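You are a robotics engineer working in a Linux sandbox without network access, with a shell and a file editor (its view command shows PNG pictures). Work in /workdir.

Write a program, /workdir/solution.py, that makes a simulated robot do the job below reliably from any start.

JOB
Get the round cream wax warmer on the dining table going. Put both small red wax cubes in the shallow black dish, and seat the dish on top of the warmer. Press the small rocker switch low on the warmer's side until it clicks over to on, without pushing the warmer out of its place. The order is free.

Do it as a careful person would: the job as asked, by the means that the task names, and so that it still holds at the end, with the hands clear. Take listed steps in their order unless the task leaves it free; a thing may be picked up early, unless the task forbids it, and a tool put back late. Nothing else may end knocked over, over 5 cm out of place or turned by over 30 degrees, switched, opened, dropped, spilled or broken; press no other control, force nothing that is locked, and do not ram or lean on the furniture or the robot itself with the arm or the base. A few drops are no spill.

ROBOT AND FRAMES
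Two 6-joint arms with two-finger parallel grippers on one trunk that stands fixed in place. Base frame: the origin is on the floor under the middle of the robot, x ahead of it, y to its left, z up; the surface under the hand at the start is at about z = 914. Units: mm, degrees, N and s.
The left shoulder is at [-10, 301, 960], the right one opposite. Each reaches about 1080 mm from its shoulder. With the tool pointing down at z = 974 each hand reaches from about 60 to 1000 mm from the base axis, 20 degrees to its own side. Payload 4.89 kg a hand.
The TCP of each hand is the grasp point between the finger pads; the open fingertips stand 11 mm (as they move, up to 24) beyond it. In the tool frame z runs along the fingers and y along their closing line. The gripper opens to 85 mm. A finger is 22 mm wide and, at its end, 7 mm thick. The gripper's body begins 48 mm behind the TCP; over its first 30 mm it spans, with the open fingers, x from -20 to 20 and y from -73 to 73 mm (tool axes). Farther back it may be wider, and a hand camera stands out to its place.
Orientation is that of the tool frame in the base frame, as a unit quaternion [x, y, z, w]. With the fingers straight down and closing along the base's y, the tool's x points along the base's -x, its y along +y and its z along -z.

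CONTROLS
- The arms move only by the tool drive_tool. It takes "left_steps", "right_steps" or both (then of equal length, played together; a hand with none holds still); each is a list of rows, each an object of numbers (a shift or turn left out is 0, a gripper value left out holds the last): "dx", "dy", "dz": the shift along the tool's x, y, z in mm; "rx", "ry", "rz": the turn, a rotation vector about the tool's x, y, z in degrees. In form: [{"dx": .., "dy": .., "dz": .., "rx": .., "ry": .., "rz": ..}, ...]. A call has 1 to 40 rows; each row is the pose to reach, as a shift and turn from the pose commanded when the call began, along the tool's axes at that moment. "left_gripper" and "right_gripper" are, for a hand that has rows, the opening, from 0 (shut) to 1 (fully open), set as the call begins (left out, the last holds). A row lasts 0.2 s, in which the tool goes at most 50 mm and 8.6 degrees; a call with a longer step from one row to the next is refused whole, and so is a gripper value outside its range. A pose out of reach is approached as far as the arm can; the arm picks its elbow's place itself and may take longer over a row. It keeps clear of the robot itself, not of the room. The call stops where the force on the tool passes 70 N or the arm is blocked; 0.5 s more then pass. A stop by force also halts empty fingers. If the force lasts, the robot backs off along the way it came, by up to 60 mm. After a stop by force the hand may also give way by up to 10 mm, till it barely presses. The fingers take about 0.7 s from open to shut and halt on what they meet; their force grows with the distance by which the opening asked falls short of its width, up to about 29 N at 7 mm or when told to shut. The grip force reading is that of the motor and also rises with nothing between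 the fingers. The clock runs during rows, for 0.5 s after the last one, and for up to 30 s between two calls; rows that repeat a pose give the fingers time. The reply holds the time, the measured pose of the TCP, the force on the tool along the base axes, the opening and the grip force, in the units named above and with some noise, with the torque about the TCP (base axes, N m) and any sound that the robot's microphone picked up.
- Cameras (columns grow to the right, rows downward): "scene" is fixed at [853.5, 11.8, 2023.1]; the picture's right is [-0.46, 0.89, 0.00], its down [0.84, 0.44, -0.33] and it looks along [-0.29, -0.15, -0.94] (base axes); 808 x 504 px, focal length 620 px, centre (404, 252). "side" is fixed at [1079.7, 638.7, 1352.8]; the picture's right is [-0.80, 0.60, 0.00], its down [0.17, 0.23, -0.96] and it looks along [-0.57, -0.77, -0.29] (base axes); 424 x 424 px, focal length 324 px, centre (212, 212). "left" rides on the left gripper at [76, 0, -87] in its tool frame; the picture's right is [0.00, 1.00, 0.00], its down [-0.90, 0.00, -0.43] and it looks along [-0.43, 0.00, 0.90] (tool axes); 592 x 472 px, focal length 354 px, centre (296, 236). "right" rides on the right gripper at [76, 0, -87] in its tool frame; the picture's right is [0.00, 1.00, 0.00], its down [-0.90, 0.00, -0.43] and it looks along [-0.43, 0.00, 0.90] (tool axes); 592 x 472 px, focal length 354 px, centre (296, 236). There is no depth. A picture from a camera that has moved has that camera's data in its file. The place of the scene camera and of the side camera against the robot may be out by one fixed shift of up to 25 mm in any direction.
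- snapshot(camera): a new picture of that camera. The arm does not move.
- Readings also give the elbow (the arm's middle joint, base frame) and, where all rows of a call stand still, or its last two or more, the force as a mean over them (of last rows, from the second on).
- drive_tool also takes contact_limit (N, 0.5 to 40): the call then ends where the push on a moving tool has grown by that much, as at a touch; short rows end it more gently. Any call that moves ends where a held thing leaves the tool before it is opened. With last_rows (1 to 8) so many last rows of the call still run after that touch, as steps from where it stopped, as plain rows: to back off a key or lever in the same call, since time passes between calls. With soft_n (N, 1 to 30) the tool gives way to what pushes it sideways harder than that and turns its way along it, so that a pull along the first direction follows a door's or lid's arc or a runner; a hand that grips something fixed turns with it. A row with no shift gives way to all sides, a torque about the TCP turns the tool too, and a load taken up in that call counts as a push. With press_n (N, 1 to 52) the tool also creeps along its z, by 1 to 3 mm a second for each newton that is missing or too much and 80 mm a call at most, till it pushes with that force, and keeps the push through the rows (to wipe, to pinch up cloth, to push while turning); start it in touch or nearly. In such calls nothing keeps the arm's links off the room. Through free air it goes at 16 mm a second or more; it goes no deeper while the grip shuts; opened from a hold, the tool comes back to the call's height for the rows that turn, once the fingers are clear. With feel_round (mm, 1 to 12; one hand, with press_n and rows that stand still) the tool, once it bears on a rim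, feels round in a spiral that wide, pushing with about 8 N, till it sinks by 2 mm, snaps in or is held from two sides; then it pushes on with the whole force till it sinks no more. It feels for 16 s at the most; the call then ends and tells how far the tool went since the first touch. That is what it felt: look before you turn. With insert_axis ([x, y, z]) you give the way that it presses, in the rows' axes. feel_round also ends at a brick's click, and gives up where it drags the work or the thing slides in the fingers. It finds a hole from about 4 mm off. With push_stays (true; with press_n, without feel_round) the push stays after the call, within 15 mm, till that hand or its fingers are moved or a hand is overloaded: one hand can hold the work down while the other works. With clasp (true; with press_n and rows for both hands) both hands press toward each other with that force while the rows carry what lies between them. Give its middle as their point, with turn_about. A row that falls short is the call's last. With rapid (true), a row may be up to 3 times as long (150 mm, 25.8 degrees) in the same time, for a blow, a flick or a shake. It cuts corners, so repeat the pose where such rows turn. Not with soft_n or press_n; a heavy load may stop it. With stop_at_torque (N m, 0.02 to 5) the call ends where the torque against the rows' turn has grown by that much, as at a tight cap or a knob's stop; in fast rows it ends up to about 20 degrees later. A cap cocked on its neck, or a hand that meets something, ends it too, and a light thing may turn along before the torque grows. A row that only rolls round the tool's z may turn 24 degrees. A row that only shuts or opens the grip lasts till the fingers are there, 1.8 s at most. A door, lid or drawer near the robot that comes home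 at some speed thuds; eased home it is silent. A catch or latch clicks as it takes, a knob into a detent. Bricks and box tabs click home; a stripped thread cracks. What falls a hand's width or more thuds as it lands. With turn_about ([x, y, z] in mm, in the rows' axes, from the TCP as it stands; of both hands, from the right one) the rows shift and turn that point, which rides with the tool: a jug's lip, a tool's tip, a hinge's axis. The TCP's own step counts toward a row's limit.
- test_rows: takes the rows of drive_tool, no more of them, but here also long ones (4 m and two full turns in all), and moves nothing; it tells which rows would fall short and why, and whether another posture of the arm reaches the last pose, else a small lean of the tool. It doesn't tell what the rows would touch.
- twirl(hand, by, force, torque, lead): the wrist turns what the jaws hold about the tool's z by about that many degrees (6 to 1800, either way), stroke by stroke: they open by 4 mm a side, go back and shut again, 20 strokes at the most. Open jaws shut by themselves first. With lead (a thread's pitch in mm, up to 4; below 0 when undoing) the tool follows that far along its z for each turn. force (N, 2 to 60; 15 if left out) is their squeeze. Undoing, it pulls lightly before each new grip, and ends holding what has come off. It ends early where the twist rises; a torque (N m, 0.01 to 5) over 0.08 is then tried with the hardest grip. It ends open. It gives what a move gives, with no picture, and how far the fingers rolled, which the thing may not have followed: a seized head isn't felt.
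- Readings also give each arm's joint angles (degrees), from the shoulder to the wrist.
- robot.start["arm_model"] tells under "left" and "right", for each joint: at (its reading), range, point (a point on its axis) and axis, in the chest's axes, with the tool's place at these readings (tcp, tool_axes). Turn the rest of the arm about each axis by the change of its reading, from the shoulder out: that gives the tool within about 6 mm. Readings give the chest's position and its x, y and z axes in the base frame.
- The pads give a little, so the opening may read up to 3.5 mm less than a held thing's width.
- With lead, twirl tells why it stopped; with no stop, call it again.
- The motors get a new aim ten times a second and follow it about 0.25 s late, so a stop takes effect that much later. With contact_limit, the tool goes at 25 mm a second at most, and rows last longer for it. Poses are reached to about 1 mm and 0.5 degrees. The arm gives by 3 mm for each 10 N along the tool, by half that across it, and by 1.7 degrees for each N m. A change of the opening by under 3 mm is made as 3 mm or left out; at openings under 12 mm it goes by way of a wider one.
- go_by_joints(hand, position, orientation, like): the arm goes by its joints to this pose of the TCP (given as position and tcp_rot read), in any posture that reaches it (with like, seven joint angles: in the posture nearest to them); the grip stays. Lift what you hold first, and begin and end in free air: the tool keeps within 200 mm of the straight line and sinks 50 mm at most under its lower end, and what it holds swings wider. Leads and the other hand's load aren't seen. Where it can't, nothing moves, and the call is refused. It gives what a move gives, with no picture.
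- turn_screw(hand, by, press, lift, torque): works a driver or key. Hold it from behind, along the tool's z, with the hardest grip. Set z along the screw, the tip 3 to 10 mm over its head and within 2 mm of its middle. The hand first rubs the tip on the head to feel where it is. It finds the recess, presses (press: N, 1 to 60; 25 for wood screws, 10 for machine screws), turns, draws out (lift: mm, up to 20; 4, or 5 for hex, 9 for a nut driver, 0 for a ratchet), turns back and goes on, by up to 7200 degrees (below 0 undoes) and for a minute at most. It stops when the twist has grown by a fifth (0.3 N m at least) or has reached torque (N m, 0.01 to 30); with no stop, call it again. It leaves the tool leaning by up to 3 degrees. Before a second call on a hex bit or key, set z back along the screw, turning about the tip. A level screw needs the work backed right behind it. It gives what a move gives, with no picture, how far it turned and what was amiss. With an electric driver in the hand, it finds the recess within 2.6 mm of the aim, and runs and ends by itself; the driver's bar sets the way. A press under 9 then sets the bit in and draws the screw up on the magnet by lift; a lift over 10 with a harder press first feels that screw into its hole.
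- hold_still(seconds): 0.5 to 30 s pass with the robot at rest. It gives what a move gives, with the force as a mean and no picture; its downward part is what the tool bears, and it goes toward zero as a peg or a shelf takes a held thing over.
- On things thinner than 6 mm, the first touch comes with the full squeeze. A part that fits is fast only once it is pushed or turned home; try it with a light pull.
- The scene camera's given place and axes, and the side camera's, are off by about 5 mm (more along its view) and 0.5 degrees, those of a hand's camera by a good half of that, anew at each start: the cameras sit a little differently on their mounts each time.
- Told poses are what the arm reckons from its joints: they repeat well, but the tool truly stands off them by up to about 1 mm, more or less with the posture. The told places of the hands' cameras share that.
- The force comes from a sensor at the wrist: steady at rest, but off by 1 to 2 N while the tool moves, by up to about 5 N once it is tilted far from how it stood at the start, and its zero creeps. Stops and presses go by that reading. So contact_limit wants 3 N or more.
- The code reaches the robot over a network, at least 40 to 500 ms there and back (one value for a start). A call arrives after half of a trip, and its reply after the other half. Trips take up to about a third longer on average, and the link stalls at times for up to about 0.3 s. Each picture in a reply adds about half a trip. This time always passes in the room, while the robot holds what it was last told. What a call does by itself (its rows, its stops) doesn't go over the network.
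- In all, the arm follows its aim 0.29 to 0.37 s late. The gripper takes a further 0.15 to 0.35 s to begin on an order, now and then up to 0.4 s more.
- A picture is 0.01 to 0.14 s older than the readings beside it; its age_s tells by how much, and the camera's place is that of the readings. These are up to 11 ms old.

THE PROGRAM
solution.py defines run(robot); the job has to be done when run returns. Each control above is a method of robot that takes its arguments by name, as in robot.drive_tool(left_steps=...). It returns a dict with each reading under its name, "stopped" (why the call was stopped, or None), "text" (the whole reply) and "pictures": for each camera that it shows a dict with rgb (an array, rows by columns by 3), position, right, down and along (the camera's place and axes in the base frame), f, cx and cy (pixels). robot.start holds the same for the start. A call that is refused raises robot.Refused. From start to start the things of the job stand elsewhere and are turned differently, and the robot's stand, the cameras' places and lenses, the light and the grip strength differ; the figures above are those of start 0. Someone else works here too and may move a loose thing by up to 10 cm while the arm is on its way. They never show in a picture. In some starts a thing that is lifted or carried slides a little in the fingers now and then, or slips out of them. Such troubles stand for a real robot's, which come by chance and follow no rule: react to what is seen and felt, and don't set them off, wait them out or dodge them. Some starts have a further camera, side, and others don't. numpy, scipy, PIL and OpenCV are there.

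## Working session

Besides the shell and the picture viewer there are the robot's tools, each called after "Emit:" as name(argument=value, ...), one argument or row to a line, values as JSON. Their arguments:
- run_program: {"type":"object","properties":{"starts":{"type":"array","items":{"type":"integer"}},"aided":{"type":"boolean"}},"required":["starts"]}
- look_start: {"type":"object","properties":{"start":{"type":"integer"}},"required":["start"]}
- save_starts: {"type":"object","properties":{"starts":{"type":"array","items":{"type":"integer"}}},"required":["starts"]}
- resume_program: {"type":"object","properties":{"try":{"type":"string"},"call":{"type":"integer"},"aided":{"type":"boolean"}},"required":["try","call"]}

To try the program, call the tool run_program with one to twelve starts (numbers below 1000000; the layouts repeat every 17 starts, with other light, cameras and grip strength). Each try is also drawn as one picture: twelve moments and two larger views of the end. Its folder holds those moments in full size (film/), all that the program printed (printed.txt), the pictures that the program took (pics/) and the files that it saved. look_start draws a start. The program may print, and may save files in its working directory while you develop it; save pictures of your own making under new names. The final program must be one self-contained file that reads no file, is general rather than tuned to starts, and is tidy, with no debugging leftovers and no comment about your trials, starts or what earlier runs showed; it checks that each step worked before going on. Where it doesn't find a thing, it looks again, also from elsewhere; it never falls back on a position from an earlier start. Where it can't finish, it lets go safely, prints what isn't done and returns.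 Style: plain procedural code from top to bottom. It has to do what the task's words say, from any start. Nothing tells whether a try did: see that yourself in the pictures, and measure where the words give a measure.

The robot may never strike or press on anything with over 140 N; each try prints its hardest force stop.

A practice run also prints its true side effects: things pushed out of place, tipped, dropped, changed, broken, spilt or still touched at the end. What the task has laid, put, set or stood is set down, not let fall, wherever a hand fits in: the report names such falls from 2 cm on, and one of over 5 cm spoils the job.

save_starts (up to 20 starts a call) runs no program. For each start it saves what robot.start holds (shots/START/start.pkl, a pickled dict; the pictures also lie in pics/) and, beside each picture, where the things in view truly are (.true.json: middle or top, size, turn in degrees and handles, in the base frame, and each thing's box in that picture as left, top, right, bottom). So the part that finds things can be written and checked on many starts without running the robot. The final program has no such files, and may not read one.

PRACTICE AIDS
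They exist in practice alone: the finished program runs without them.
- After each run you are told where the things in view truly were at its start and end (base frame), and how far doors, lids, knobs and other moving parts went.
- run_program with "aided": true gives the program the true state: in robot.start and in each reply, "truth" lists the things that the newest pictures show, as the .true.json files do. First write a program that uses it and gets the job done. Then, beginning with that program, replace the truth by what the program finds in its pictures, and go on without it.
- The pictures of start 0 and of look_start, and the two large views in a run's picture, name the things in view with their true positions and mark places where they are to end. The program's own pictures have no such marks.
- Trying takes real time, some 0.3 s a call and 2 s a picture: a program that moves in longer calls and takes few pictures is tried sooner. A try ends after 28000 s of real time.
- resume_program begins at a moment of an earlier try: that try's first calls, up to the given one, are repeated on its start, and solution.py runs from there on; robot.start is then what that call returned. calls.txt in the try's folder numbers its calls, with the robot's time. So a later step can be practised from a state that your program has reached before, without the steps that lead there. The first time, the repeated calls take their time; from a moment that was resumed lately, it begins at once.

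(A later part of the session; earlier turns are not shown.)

```bash
cd /workdir && cat build.sh && wc -l src/*.py solution.py && cat src/a_head.py src/b_vision.py
```

```text
#!/bin/bash
cd /workdir
cat src/a_head.py src/b_vision.py src/c_motion.py src/d_job.py > final.py
if [ "$1" = dev ]; then cat final.py src/z_dev.py > solution.py; else cp final.py solution.py; fi
python -m pyflakes final.py 2>/dev/null; python -c "import ast;ast.parse(open('solution.py').read())"; wc -l solution.py
   104 src/a_head.py
   352 src/b_vision.py
   217 src/c_motion.py
   539 src/d_job.py
    56 src/z_dev.py
  1212 solution.py
  2480 total
"""Put both wax cubes in the dish, seat the dish on the warmer and switch the warmer on.

Lengths are in mm, angles in degrees, places in the base frame. The place of a cube, of the dish
or of the warmer is the middle of its underside. A pose is a pair: TCP position, rotation matrix.
A stance is a pose as six numbers: TCP position, then yaw, lean and sway (see tool_axes).
"""
import itertools
from types import SimpleNamespace

import cv2
import numpy as np
from scipy.ndimage import map_coordinates
from scipy.optimize import least_squares
from scipy.spatial.transform import Rotation

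HANDS = ("left", "right")
UP = np.array([0.0, 0.0, 1.0])
TOOL_DOWN = np.diag([-1.0, 1.0, -1.0])
TABLE = 914.0
FULLY_OPEN = 85.2

CUBE_WIDTH = 24.0
CUBE_HEIGHT = 18.0
DISH_RADIUS = 45.0
DISH_HEIGHT = 20.0
DISH_FLOOR = 4.0
DISH_FLARE = 13.0  # slope of the dish's wall from the upright
WARMER_HEIGHT = 90.0
WARMER_PROFILE = ((44, 0), (53, 10), (58, 20), (61, 30), (65.5, 48), (62, 65), (57, 78), (50, 90))  # radius, height
PIVOT_RADIUS = 59.5  # the switch is a short lever that turns about a level axis in the warmer's wall
PIVOT_HEIGHT = 29.5
LEVER_SIZE = (13.5, 4.6, 3.6)
LEVER_OFF, LEVER_ON = -20.0, 20.0

CUBE_OPENING, CUBE_RELEASE = 46.0, 33.0
DISH_OPENING = 18.0
LEVER_OPENING = 16.0
HOVER = 45.0  # how far over a grip the hand takes its close look
CARRY = 32.0  # how far over a surface a thing is carried
TOUCH = 3.5  # N
STILL = 5.0  # two looks at a thing that lies still agree within this
SEAT_TOLERANCE = 7.0


class Setback(Exception):
    """A step did not work; it can be tried again after a fresh look."""


# ---------------------------------------------------------------- geometry

def unit(angle):
    """Level unit vector(s) at a compass angle."""
    angle = np.radians(angle)
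    return np.stack([np.cos(angle), np.sin(angle), np.zeros_like(angle)], -1)


def bearing(vector):
    return np.degrees(np.arctan2(vector[..., 1], vector[..., 0]))


def wrap(angle, period=360.0):
    return (angle + period / 2) % period - period / 2


def apart(a, b):
    """Level distance between places."""
    return np.linalg.norm(a[..., :2] - b[..., :2], axis=-1)


def at_height(place, z):
    return np.array([place[0], place[1], z])


def turned(rotation_vector):
    return Rotation.from_rotvec(rotation_vector, degrees=True).as_matrix()


def corners(xs, ys, zs):
    return np.array(list(itertools.product(xs, ys, zs)), float)


def fingertip(opening):
    """How far the fingertips stand beyond the TCP; they swing forward as they shut."""
    return np.sqrt(57.5 ** 2 - (37 - (FULLY_OPEN - opening) / 2) ** 2) - 33


def tool_axes(angles):
    """The tool pointing down and turned by yaw, its camera behind it. Lean swings the fingers
    forward, sway swings them to the left."""
    yaw, lean, sway = np.moveaxis(np.asarray(angles, float), -1, 0)
    return turned(yaw[..., None] * UP) @ turned(np.stack([sway, -lean, 0 * lean], -1)) @ TOOL_DOWN


def stance_at(place, angles, tool_point=(0, 0, 0)):
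    """The stance(s) with these angles that bring a point of the tool to a place."""
    return np.concatenate([place - tool_axes(angles) @ tool_point, angles], -1)


def backed(stance, distance):
    return stance_at(stance[..., :3], stance[..., 3:], (0, 0, distance))


def shifted(stance, shift):
    return stance + np.append(shift, (0, 0, 0))

# ---------------------------------------------------------------- pictures

def make_view(picture, mount=np.zeros(6)):
    """A picture with its camera; mount is the camera's shift and turn along its own axes."""
    axes = np.column_stack([picture["right"], picture["down"], picture["along"]])
    rgb = np.asarray(picture["rgb"], np.float32)
    return SimpleNamespace(rgb=rgb, grey=rgb.mean(2), free=np.ones(rgb.shape[:2], np.float32),
                           position=np.asarray(picture["position"], float) + axes @ mount[:3],
                           axes=axes @ turned(mount[3:]), f=picture["f"],
                           centre=np.array([picture["cx"], picture["cy"]]) - 0.5)


def project(view, points):
    local = (points - view.position) @ view.axes
    return view.centre + view.f * local[..., :2] / np.maximum(local[..., 2:], 1.0)


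def sight_line(view, pixel):
    """Direction through a pixel, scaled to unit depth."""
    return view.axes @ np.append((np.asarray(pixel) - view.centre) / view.f, 1.0)


def sample(image, pixels):
    return map_coordinates(image, [pixels[..., 1], pixels[..., 0]], order=1, mode="constant")


def blur(image, sigma):
    return cv2.GaussianBlur(image, (0, 0), sigma)


def top_view(view, image, middle, half, cell):
    """The image as it falls on the level plane through middle: columns along x, rows along y."""
    steps = np.arange(-half, half + cell / 2, cell)
    x, y = np.meshgrid(steps, steps)
    places = middle + np.stack([x, y, np.zeros_like(x)], -1)
    pixels = project(view, places).astype(np.float32)
    return cv2.remap(image, pixels[..., 0], pixels[..., 1], cv2.INTER_LINEAR), places


def find_edges(image, pixels, normals, reach, signed=True):
    """Along each normal, the offset and strength of the steepest rise in brightness."""
    offsets = np.arange(-reach, reach + 0.01, 0.2)
    line = pixels[:, None] + offsets[:, None] * normals[:, None]
    rise = sample(image, line + 0.7 * normals[:, None]) - sample(image, line - 0.7 * normals[:, None])
    rise = np.where(np.reshape(signed, (-1, 1)), rise, np.abs(rise))
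    best = rise.argmax(1)
    return offsets[best], rise.max(1) * (best > 0) * (best < len(offsets) - 1)


def outline(view, points, count):
    """Points spread evenly along the outline of a convex body in a picture: in space, as pixels,
    and the outline's inward normals there."""
    hull = cv2.convexHull(project(view, points).astype(np.float32), returnPoints=False)[:, 0]
    loop = points[np.append(hull, hull[0])]
    sides = np.diff(project(view, loop), axis=0)
    lengths = np.linalg.norm(sides, axis=1) + 1e-9
    walk = np.append(0, np.cumsum(lengths))
    stops = (np.arange(count) + 0.5) / count * walk[-1]
    spread = np.column_stack([np.interp(stops, walk, axis) for axis in loop.T])
    pixels, k = project(view, spread), np.searchsorted(walk, stops) - 1
    normals = sides[k, ::-1] * [-1, 1] / lengths[k, None]
    return spread, pixels, normals * np.sign(((pixels.mean(0) - pixels) * normals).sum(1, keepdims=True))


def outline_contrast(view, image, points, margin, shifts=np.zeros(3)):
    """How much higher the image is margin mm inside a convex body's outline than outside it;
    with several shifts of the body, one value for each."""
    _, pixels, inward = outline(view, points, 48)
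    middle = points.mean(0)
    pixels = pixels + (project(view, middle + shifts) - project(view, middle))[..., None, :]
    step = inward * margin * view.f / np.linalg.norm(middle - view.position)
    visible = sample(view.free, pixels + step) * sample(view.free, pixels - step) > 0.99
    contrast = (sample(image, pixels + step) - sample(image, pixels - step)) * visible
    return contrast.sum(-1) / np.maximum(visible.sum(-1), 36)


def climb(score, start, steps, rounds):
    """Pattern search for the highest score; the steps halve in each round."""
    best, top = np.array(start, float), score(np.array(start, float))
    for level in range(rounds):
        for _ in range(12):
            trials = [best + sign * step / 2 ** level for step in np.diag(steps) if step.any() for sign in (1, -1)]
            scores = [score(trial) for trial in trials]
            if max(scores) <= top:
                break
            best, top = trials[int(np.argmax(scores))], max(scores)
    return best, top


def ring_kernel(radius, band, cell):
    """Weights on a soft ring, and the compass angle (radians) of each."""
    pad = int((radius + 3 * band) / cell)
    x, y = np.meshgrid(*2 * [np.arange(-pad, pad + 1) * cell])
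    ring = np.exp(-0.5 * ((np.hypot(x, y) - radius) / band) ** 2)
    return ring / ring.sum(), np.arctan2(y, x), pad


def correlate(image, kernel):
    return cv2.matchTemplate(image.astype(np.float32), kernel.astype(np.float32), cv2.TM_CCORR)


def peaks(scores, places, floor, spacing, most):
    """The places of the highest scores, kept spacing apart."""
    scores, found = scores.copy(), []
    while scores.max() > floor and len(found) < most:
        found.append(places.reshape(-1, 3)[scores.argmax()])
        scores[apart(places, found[-1]) < spacing] = floor
    return found


def hide(view, points):
    """Mark the pixels that a convex body covers."""
    hull = cv2.convexHull(np.round(project(view, points)).astype(np.int32))
    cv2.fillConvexPoly(view.free, hull, 0.0)
    cv2.polylines(view.free, [hull], True, 0.0, 4)


def gripper_parts(opening):
    """The convex parts of the gripper that its own camera sees (tool frame)."""
    gap, tip = opening / 2, fingertip(opening)
    parts = [corners((-17, 17), (-40, 40), (-58, -47))]
    for side in (1, -1):
        parts += [corners((-12, 12), (side * (gap - 0.5), side * (gap + 8)), (tip - 38, tip + 0.5)),
                  corners((-8, 8), (side * gap, side * (gap + 13)), (tip - 45, tip - 8)),
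                  np.vstack([corners((-19, 19), (side * (gap + 5), side * (gap + 21)), (tip - 40,)),
                             corners((-19, 19), (side * 5, side * 66), (-58,))])]
    return parts


def pad_edges():
    """Points on the open finger pads' edges (tool frame), the edges' directions, the directions
    across them, and whether the picture is known to get brighter that way."""
    gap, rows = FULLY_OPEN / 2, []
    for s in (1, -1):
        inner, outer = s * (gap + 1.57), s * (gap + 6.72)
        for start, end, across, signed, count in (
                ((11, outer, -22.5), (11, outer, 1), (0, -s, 0), True, 10),
                ((11, inner, -22.5), (11, inner, 6), (0, s, 0), True, 12),
                ((11, inner + s, -25.5), (11, outer - s, -25.5), (0, 0, 1), True, 6),
                ((11, inner + s, 8.85), (11, outer - s, 8.85), (0, 0, -1), False, 5),
                ((-10.85, s * gap, -22.5), (-10.85, s * gap, 6), (1, 0, 0), False, 10)):
            along = np.subtract(end, start) / np.linalg.norm(np.subtract(end, start))
            rows += [(point, along, across, signed) for point in np.linspace(start, end, count)]
    return [np.array(column) for column in zip(*rows)]


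def fit_mount(picture, pose):
    """How a hand camera really sits, from where it sees its open fingers; None if they don't fit."""
    points, along, across, signed = pad_edges()
    points, along, across = pose[0] + points @ pose[1].T, along @ pose[1].T, across @ pose[1].T
    view = make_view(picture)
    local = (points - view.position) @ view.axes

    def seen(mount):
        moved = (local - mount[..., None, :3]) @ (turned(mount[3:]) if mount.ndim == 1 else np.eye(3))
        return view.centre + view.f * moved[..., :2] / moved[..., 2:]

    pixels = project(view, points)
    normals = (project(view, points + along) - pixels)[:, ::-1] * [-1, 1]
    normals /= np.linalg.norm(normals, axis=1, keepdims=True)
    normals *= np.sign(((project(view, points + across) - pixels) * normals).sum(1, keepdims=True))

    slope_y, slope_x = np.gradient(np.log(blur(view.grey, 1.5) + 15))
    shifts = corners(np.arange(-9, 9.1, 0.6), np.arange(-9, 9.1, 0.6), np.arange(-18, 18.1, 1.0))
    u, v = np.moveaxis(np.clip(np.round(seen(shifts)), 0, np.array(view.grey.shape[::-1]) - 1).astype(int), -1, 0)
    rise = slope_x[v, u] * normals[:, 0] + slope_y[v, u] * normals[:, 1]
    mount = np.append(shifts[np.where(signed, rise, np.abs(rise)).clip(-0.06, 0.06).mean(1).argmax()], [0, 0, 0])

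    for reach in (3.4, 2.4):
        offsets, strength = find_edges(blur(view.grey, 1.0), seen(mount), normals, reach, signed)
        edges, found = seen(mount) + offsets[:, None] * normals, strength > 2

        def misfit(m):
            return np.concatenate([((seen(m) - edges) * normals).sum(1)[found] / 0.4, m[:3] / 4, m[3:] / 0.3])

        mount = least_squares(misfit, mount, loss="soft_l1", f_scale=2).x
    return mount if (np.abs(misfit(mount)[:-6]) < 2.5).sum() > 0.6 * len(points) else None


# ---------------------------------------------------------------- finding the cubes

def redness(view):
    red, green, blue = np.moveaxis(blur(view.rgb, 0.7), -1, 0)
    excess = red - np.maximum(green, blue)
    return excess * np.clip((excess / (red + 10) - 0.27) / 0.08, 0, 1) * view.free


def red_blobs(view):
    """Red things on the table, each as its rough place and its width."""
    count, _, stats, middles = cv2.connectedComponentsWithStats((redness(view) > 50).astype(np.uint8))
    blobs = []
    for area, middle in zip(stats[1:count, cv2.CC_STAT_AREA], middles[1:count]):
        line = sight_line(view, middle)
        if line[2] < -0.2 and area > 12:
            spread = np.sqrt(area / np.linalg.norm(line)) / view.f
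            depth = (TABLE - view.position[2]) / (line[2] - 0.55 * spread)  # its middle is half a width up
            place = at_height(view.position + depth * line, TABLE)
            if 300 < place[0] < 1400 and abs(place[1]) < 750:
                blobs.append((place, spread * depth))
    return blobs


def cube_corners(place, yaw):
    """The corners of a cube with bevelled edges."""
    half = np.array([CUBE_WIDTH, CUBE_WIDTH, CUBE_HEIGHT]) / 2
    box = np.vstack([corners(*[(-h, h) for h in half - 0.3 - 1.5 * (1 - axis)]) for axis in np.eye(3)])
    return place + half[2] * UP + box @ turned(yaw * UP).T


def fit_cube(view, red, guess):
    """Fit a cube's outline to the red picture, starting from a guess at its place."""
    shifts = corners(np.arange(-10, 11, 2), np.arange(-10, 11, 2), (0,))
    yaws = np.arange(0, 90, 10)
    scores = np.array([outline_contrast(view, red, cube_corners(guess, yaw), 2.0, shifts) for yaw in yaws])
    k, j = np.unravel_index(scores.argmax(), scores.shape)
    x, _ = climb(lambda x: outline_contrast(view, red, cube_corners(guess + x[:3], x[3]), 1.0),
                 np.append(shifts[j], yaws[k]), (1, 1, 0, 4), 3)
    place = guess + x[:3]
    return SimpleNamespace(place=place, yaw=x[3], score=outline_contrast(view, red, cube_corners(place, x[3]), 2.5))


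def find_cubes(view, near, radius):
    """The cubes in a close picture that lie within radius of near and at its height, nearest first."""
    red = redness(view)
    flat, places = top_view(view, red, near + 14 * UP, radius + 20, 1.0)
    filled = blur(flat, 4.0) * (apart(places, near) < radius)
    fits = []
    for guess in peaks(filled, places, max(40, 0.4 * filled.max()), 14, 10):
        level = np.percentile(flat[apart(places, guess) < 30], 92)
        fits.append(fit_cube(view, np.minimum(red / max(level, 70), 0.7) / 0.7, guess - 14 * UP))
    cubes = []
    for cube in sorted(fits, key=lambda cube: -cube.score):
        if cube.score > 0.5 and all(apart(cube.place, other.place) > 17 for other in cubes):
            cubes.append(cube)
    return sorted(cubes, key=lambda cube: apart(cube.place, near))


# ---------------------------------------------------------------- finding the dish

def rim_scores(view, near, half, cell, band):
    """For places round near: how well edges and thin bright lines follow a dish's rim there."""
    ring, angle, pad = ring_kernel(DISH_RADIUS, band, cell)
    plane = near + DISH_HEIGHT * UP, half + pad * cell, cell
    flat, places = top_view(view, np.log(view.grey + 12), *plane)
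    visible = cv2.erode(top_view(view, view.free * (blur(redness(view), 2.0) < 60), *plane)[0], np.ones((5, 5)))
    dy, dx = np.gradient(blur(flat, 0.9))
    (dyy, dxy), dxx = np.gradient(dy), np.gradient(dx, axis=1)
    edge = (dx + 1j * dy) ** 2 / (dx ** 2 + dy ** 2 + 0.03 ** 2)
    bend = -(dxx - dyy + 2j * dxy) * (dxx + dyy < 0)
    field = (0.5 * edge + bend / (np.abs(bend) + 0.015)) * visible
    total = correlate(field.real, ring * np.cos(2 * angle)) + correlate(field.imag, ring * np.sin(2 * angle))
    return total / np.maximum(correlate(visible, ring), 0.4), places[pad:-pad, pad:-pad] - DISH_HEIGHT * UP


def spot_dishes(view):
    """Rough places on the table, seen from afar, that look like the dish; the likeliest first."""
    scores, places = rim_scores(view, np.array([720.0, 0.0, TABLE]), 640, 2.0, 2.5)
    scores[(places[..., 0] < 330) | (places[..., 0] > 1150)] = 0

    def merit(place):
        wall, ground = (np.log(12 + sample(view.grey, project(view, place + 15 * UP + r * unit(np.arange(0, 360, 10)))))
                        for r in (38, 60))
        return scores.flat[apart(places, place).argmin()] + np.clip(np.median(ground - wall), -0.3, 0.3)

    return sorted((place for place in peaks(scores, places, 0.3, 60, 8) if merit(place) > 0.5), key=merit)[::-1][:3]


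def find_dish(view, near, radius, least=0.6):
    """The dish's place in a close picture, within radius of near and at its height, or None."""
    scores, places = rim_scores(view, near, radius, 0.7, 1.0)
    return places.reshape(-1, 3)[scores.argmax()] if scores.max() > least else None


# ---------------------------------------------------------------- finding the warmer and its switch

def fit_warmer(views, guess, reaches=(9, 5, 3, 2), slack=(60, 60, 60)):
    """Fit the warmer's outline, bright on dark, to pictures. Gives its place and the share that fits."""
    body = np.vstack([radius * unit(np.arange(0, 360, 3)) + height * UP for radius, height in WARMER_PROFILE])
    place, images = guess, [blur(view.grey, 1.0) for view in views]
    for reach in reaches:
        edges = []
        for view, image in zip(views, images):
            points, pixels, inward = outline(view, place + body, 90)
            span = max(2.0, reach * view.f / np.linalg.norm(place - view.position))
            offsets, strength = find_edges(image, pixels, inward, span)
            good = (strength > 10) & (sample(view.free, pixels - span * inward) * sample(view.free, pixels) > 0.99)
            edges.append((view, points[good] - place, (pixels + offsets[:, None] * inward)[good], inward[good]))

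        def misfit(x):
            return np.concatenate([((project(view, x + points) - found) * inward).sum(1)
                                   for view, points, found, inward in edges] + [(x - guess) / slack])

        place = least_squares(misfit, place, loss="cauchy", f_scale=max(1.0, span / 3)).x
    return place, (np.abs(misfit(place)[:-3]) < 1.3).sum() / (90 * len(views))


def find_warmer(view, near, half):
    """The warmer's place in a picture from above, or None: the pale disc that best fits its outline."""
    ring, angle, pad = ring_kernel(68, 5, 3.0)
    pale = np.minimum(view.rgb[..., 0], view.rgb[..., 1]) * view.free
    best, top = None, 0.4
    for height in (0, -35, 35):
        flat, places = top_view(view, pale / np.percentile(pale, 99), near + (50 + height) * UP, half + 3 * pad, 3.0)
        dy, dx = np.gradient(blur(flat, 1.0))
        weight = -1 / np.sqrt(dx ** 2 + dy ** 2 + 0.03 ** 2)
        scores = correlate(dx * weight, ring * np.cos(angle)) + correlate(dy * weight, ring * np.sin(angle))
        scores *= blur(flat, 7.0)[pad:-pad, pad:-pad] > 0.6
        for guess in peaks(scores, places[pad:-pad, pad:-pad] - 50 * UP, 0.15, 60, 4):
            place, share = fit_warmer([view], guess)
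            red, _, blue = (sample(channel, project(view, place + 70 * UP)[None])[0] for channel in view.rgb.T.swapaxes(1, 2))
            if share > top and red > blue and place[0] > 350 and TABLE - 50 < place[2] < TABLE + 180:
                best, top = place, share
    return best


def lever_corners(pivot, azimuth, angle):
    length, width, thickness = LEVER_SIZE
    box = corners((1, length), (-width / 2, width / 2), (-thickness / 2, thickness / 2))
    return pivot + box @ (turned(azimuth * UP) @ turned([0, -angle, 0])).T


def darkness(view):
    """1 on small black things against a pale ground, 0 on that ground."""
    grey = blur(view.grey, 0.7)
    ground = cv2.morphologyEx(grey, cv2.MORPH_CLOSE, np.ones((27, 27)))
    return np.clip((1 - (grey + 5) / (ground + 5)) / 0.6, 0, 1)


def find_switch(views, warmer, spread=64):
    """The switch's pivot, compass angle and slope in side views of the warmer, and how well they match.
    It is sought within spread degrees of the side that the last view faces."""
    darks = [darkness(view) for view in views]

    def pivot_at(x):
        return warmer + (PIVOT_RADIUS + x[3]) * unit(x[0]) + (PIVOT_HEIGHT + x[1]) * UP

    def score(x, margin):
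        lever = lever_corners(pivot_at(x), x[0], x[2])
        return np.mean([outline_contrast(*seen, lever, margin) for seen in zip(views, darks)]) - 0.004 * x[3] ** 2

    azimuths = bearing(views[-1].position - warmer) + np.arange(-spread, spread + 1, 2.0)
    trials = np.insert(corners(azimuths, (-2.5, 0, 2.5), (LEVER_OFF, LEVER_ON)), 3, 0, 1)
    trials = trials[np.argsort([-score(x, 1.7) for x in trials])]
    fits = []
    while len(trials) and len(fits) < 3:
        fits.append(climb(lambda x: score(x, 1.0), trials[0], (1, 1, 0, 1), 3))
        trials = trials[(np.abs(trials[:, 0] - trials[0, 0]) > 10) | (trials[:, 2] != trials[0, 2])]
    x, _ = max(fits, key=lambda fit: fit[1])
    x, top = climb(lambda x: score(x, 1.0), x, (0.5, 0.5, 6, 0.5), 2)
    return SimpleNamespace(pivot=pivot_at(x), azimuth=x[0], angle=x[2], score=top)
```

```bash
cd /workdir && cat src/c_motion.py
```

```text
# ---------------------------------------------------------------- reach and room

def read_arm(start, hand):
    """An arm's joints and tool in the base frame, as they stand at the start."""
    model = {key: np.array(value, float) for key, value in start["arm_model"][hand].items()}
    chest, axes = np.array(start["chest position"]), np.array(start["chest axes"])
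    return SimpleNamespace(at=model["at"], limits=model["range"], points=chest + model["point"] @ axes,
                           axes=model["axis"] @ axes, tcp=chest + model["tcp"] @ axes,
                           tool=(model["tool_axes"] @ axes).T)


def arm_frames(arm, joints):
    """For rows of joint angles: the joints' places and axes, the TCP and the tool's axes."""
    turn, shift = np.tile(np.eye(3), (len(joints), 1, 1)), np.zeros((len(joints), 3))
    points, axes = [], []
    for point, axis, change in zip(arm.points, arm.axes, (joints - arm.at).T):
        points.append(turn @ point + shift)
        axes.append(turn @ axis)
        turn = turn @ turned(change[:, None] * axis)
        shift = points[-1] - turn @ point
    return np.stack(points, 1), np.stack(axes, 1), turn @ arm.tcp + shift, turn @ arm.tool


def solve_arm(arm, stances):
    """For each stance: the joints' places, and how many degrees the joints keep from their limits."""
    goal, joints = tool_axes(stances[:, 3:]), np.tile(arm.at, (len(stances), 1))
    for _ in range(22):
        points, axes, tcp, tool = arm_frames(arm, joints)
        error = np.hstack([stances[:, :3] - tcp, 300 * Rotation.from_matrix(goal @ tool.swapaxes(1, 2)).as_rotvec()])
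        slopes = np.concatenate([np.cross(axes, tcp[:, None] - points), 300 * axes], 2)
        step = slopes @ np.linalg.solve(slopes.swapaxes(1, 2) @ slopes + 600 * np.eye(6), error[..., None])
        joints = joints + np.degrees(step[..., 0]).clip(-18, 18)
    joints[:, -1] = wrap(joints[:, -1])
    spare = np.minimum(joints - arm.limits[:, 0], arm.limits[:, 1] - joints)[:, arm.axes.any(1)].min(1)
    return points, np.where(np.linalg.norm(error, axis=1) < 2, spare, -np.inf)


def arm_balls(points, stances):
    """Balls that cover forearm, wrist, gripper body and hand camera: their middles and radii."""
    body = np.array([(0, 0, -242), (0, 0, -175), (0, 0, -125), (0, 0, -85), (76, 0, -97), (0, 46, -58), (0, -46, -58)])
    body = stances[:, None, :3] + body @ tool_axes(stances[:, 3:]).swapaxes(1, 2)
    links = np.stack([points[:, 3], points[:, 3:5].mean(1), points[:, 4], points[:, 5]], 1)
    return np.concatenate([links, body], 1), np.array([65, 50, 58, 58, 58, 45, 45, 40, 30, 25, 25])


def finger_balls(opening):
    """Balls that cover the fingers, as rows of middle (tool frame) and radius."""
    gap, tip = opening / 2, fingertip(opening)
    pads = corners((-7, 0, 7), (-gap - 4, gap + 4), tip - np.array([4, 13, 22, 31]))
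    knuckles = corners((-6, 6), (-gap - 12, gap + 12), (tip - 46,))
    return np.vstack([np.insert(pads, 3, 4, 1), np.insert(knuckles, 3, 13, 1)])


def obstacles(job, level=TABLE, but=None):
    """All known things higher than level, but one, as upright posts: rows of x, y, top and radius."""
    posts = [(*place + 110 * UP, 55) for place in job.bystanders]
    if job.warmer is not None:
        posts += [(*job.warmer + WARMER_HEIGHT * UP, 68), (*job.warmer, 100)]  # the second is what it stands on
    if job.dish is not None and job.dish is not but:
        rim = job.dish.place + DISH_HEIGHT * UP + (DISH_RADIUS - 2) * unit(np.arange(0, 360, 10))
        posts += [(*point, 2.5) for point in rim]
    for cube in job.loose + job.inside:
        if cube is not but:
            quarters = cube.place + CUBE_HEIGHT * UP + 9 * unit(cube.yaw + np.arange(45, 360, 90))
            posts += [(*point, 6.5) for point in quarters]
    return np.array([post for post in posts if post[2] > level + 1] + [(0, 0, 0, 0)], float)


def room(job, hand, stances, opening, posts, load=None, spare=16):
    """For each stance: how far arm, hand and load keep from the posts, the table, the parked arm and
    the wall that the warmer is plugged into. Minus infinity where it is out of reach."""
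    points, slack = solve_arm(job.arms[hand], stances)
    middles, radii = arm_balls(points, stances)
    gaps = middles[..., 2] - TABLE - radii
    parked, sizes = job.parked_balls[other(hand)]
    gaps = np.minimum(gaps, (np.linalg.norm(middles[:, :, None] - parked, axis=-1) - sizes).min(-1) - radii - 25)
    if job.warmer is not None:
        wall = max(abs(job.warmer[1]), abs(job.arms[hand].points[0, 1])) + 170
        gaps = np.minimum(gaps, wall - np.sign(job.warmer[1]) * middles[..., 1] - radii)
    small = finger_balls(opening) if load is None else np.vstack([finger_balls(opening), load.balls])
    middles = np.concatenate([middles, stances[:, None, :3] + small[:, :3] @ tool_axes(stances[:, 3:]).swapaxes(1, 2)], 1)
    beside, above = apart(middles[:, :, None], posts) - posts[:, 3], middles[:, :, None, 2] - posts[:, 2]
    near = np.maximum(beside, above).min(-1) - np.append(radii, small[:, 3])
    return np.where(slack > spare, np.minimum(gaps.min(1), near.min(1)), -np.inf)


def choose(job, hand, stances, costs, gaps, ample=20):
    """The cheapest clear stance as (cost, hand, stance) in a list, which is empty if none is clear.
    Tight room and a long turn of the wrist add to the cost."""
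    turn = unwound(job, hand, stances)[:, 3] - hand_stance(job, hand)[3]
    costs = costs + 0.08 * np.abs(turn) + 8 * (hand != job.hand) + 80 * (1 - np.clip(gaps / ample, 0, 1)) ** 2
    best = np.where(gaps > 0, costs, np.inf).argmin()
    return [(costs[best], hand, stances[best])] if gaps[best] > 0 else []


def cheapest(options, what):
    if not options:
        raise Setback(f"no hand can get at {what}")
    return min(options, key=lambda option: option[0])[1:]


# ---------------------------------------------------------------- moving

def other(hand):
    return HANDS[1 - HANDS.index(hand)]


def facing(job, hand, place):
    """The compass angle from an arm's base to a place."""
    return bearing(place[..., :3] - job.arms[hand].points[0])


def unwound(job, hand, stance):
    """The same stance(s), with the yaw counted the way that the wrist can turn."""
    stance, ahead = np.array(stance, float), facing(job, hand, stance)
    stance[..., 3] = ahead + wrap(stance[..., 3] - ahead)
    return stance


def hand_pose(job, hand):
    return np.array(job.now[hand + "_position"], float), Rotation.from_quat(job.now[hand + "_tcp_rot"]).as_matrix()


def hand_stance(job, hand):
    place, axes = hand_pose(job, hand)
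    _, _, z, w = Rotation.from_matrix(axes @ TOOL_DOWN).as_quat()
    yaw = 2 * np.degrees(np.arctan2(z, w))
    sway, back, _ = Rotation.from_matrix(turned(-yaw * UP) @ axes @ TOOL_DOWN).as_rotvec(degrees=True)
    return unwound(job, hand, np.append(place, (yaw, -back, sway)))


def send(job, hand, rows, opening=None, **options):
    """One drive_tool call, its rows given as shift and turn. Tells whether it was stopped."""
    options[hand + "_steps"] = [dict(zip(("dx", "dy", "dz", "rx", "ry", "rz"), map(float, row))) for row in rows]
    if opening is not None:
        options[hand + "_gripper"] = min(opening / 85, 1.0)
    job.now = job.robot.drive_tool(**options)
    if job.load and job.now[hand + "_opening"] < job.load.least_opening:
        name = job.load.name
        unload(job)
        raise Setback(f"the {name} slipped out of the fingers")
    return bool(job.now["stopped"])


def rows_through(job, hand, stances):
    place, axes = hand_pose(job, hand)
    turns = Rotation.from_matrix(axes.T @ tool_axes(stances[:, 3:])).as_rotvec(degrees=True)
    return np.hstack([(stances[:, :3] - place) @ axes, turns])


def set_opening(job, hand, opening):
    send(job, hand, np.zeros((2, 6)), opening)
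    return job.now[hand + "_opening"]


def glide(job, hand, goal, opening=None):
    """Go straight to a stance, easing in and out; slower with a load."""
    start, goal = hand_stance(job, hand), unwound(job, hand, goal)
    pace = 28 if job.load else 44
    count = 1 + 1.5 * max(np.linalg.norm((goal - start)[:3]) / pace, np.linalg.norm((goal - start)[3:]) / 6)
    legs = int(np.ceil(count / 37))
    share = np.linspace(0, 1, int(np.ceil(count / legs)) + 1)[1:]
    share = np.append(share ** 2 * (3 - 2 * share), 1)
    for leg in range(legs):
        stances = start + (leg + share[:, None]) / legs * (goal - start)
        if send(job, hand, rows_through(job, hand, stances), opening):
            raise Setback(f"the {hand} arm was stopped: {job.now['stopped']}")
    if np.linalg.norm(hand_pose(job, hand)[0] - goal[:3]) > 8:
        raise Setback(f"the {hand} arm fell short")


def feel(job, hand, goal, pace=2.0):
    """Creep straight to a stance. Tells whether something was touched on the way."""
    start, goal = hand_stance(job, hand), unwound(job, hand, goal)
    count = int(np.clip(np.linalg.norm((goal - start)[:3]) / pace, 2, 40))
    return send(job, hand, rows_through(job, hand, np.linspace(start, goal, count + 1)[1:]), contact_limit=TOUCH)


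def ways(job, hand, start, goal):
    """Ways between two stances: the straight one, then ever higher ones and ones drawn in toward the robot."""
    yield [start, goal]
    lowest = max(start[2], goal[2])
    levels = [lowest] + [level for level in TABLE + np.arange(90, 340, 40) if level > lowest]
    for level, tuck, inset in sorted(itertools.product(levels, (0, 70, 150), (0, 0.25)), key=sum):
        bends = [start + share * (goal - start) for share in (inset, 1 - inset)]
        bends = [shifted(bend, (level - bend[2]) * UP - tuck * unit(facing(job, hand, bend))) for bend in bends]
        yield [start, *bends, goal]


def travel(job, hand, goal, opening=None):
    """Go to a stance by the first way that is clear, once the other arm is out of the way."""
    if job.hand == other(hand):
        park(job)
    job.hand = hand
    widest = max(job.now[hand + "_opening"], opening or 0)
    for way in ways(job, hand, hand_stance(job, hand), unwound(job, hand, goal)):
        stances = np.vstack([np.linspace(a, b, 30) for a, b in zip(way, way[1:])])
        gaps = room(job, hand, stances, widest, obstacles(job), job.load, spare=6)
        gaps = gaps[np.isfinite(gaps[:12]).argmax():]  # the arm may start at the very end of its reach
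        if gaps.min() > max(min(15, gaps[0], gaps[-1]) - 2, -30):
            for previous, stop in zip(way, way[1:]):
                if np.abs(stop - previous).max() > 0.5 or stop is way[-1]:
                    glide(job, hand, stop, opening)
            return
    raise Setback(f"the {hand} arm has no clear way")


def park_stance(arm):
    return np.array([arm.points[0, 0] + 310, 0.95 * arm.points[0, 1], TABLE + 340, 0, 0, 0])


def park(job):
    if job.hand:
        travel(job, job.hand, park_stance(job.arms[job.hand]), FULLY_OPEN)
        job.hand = None
```

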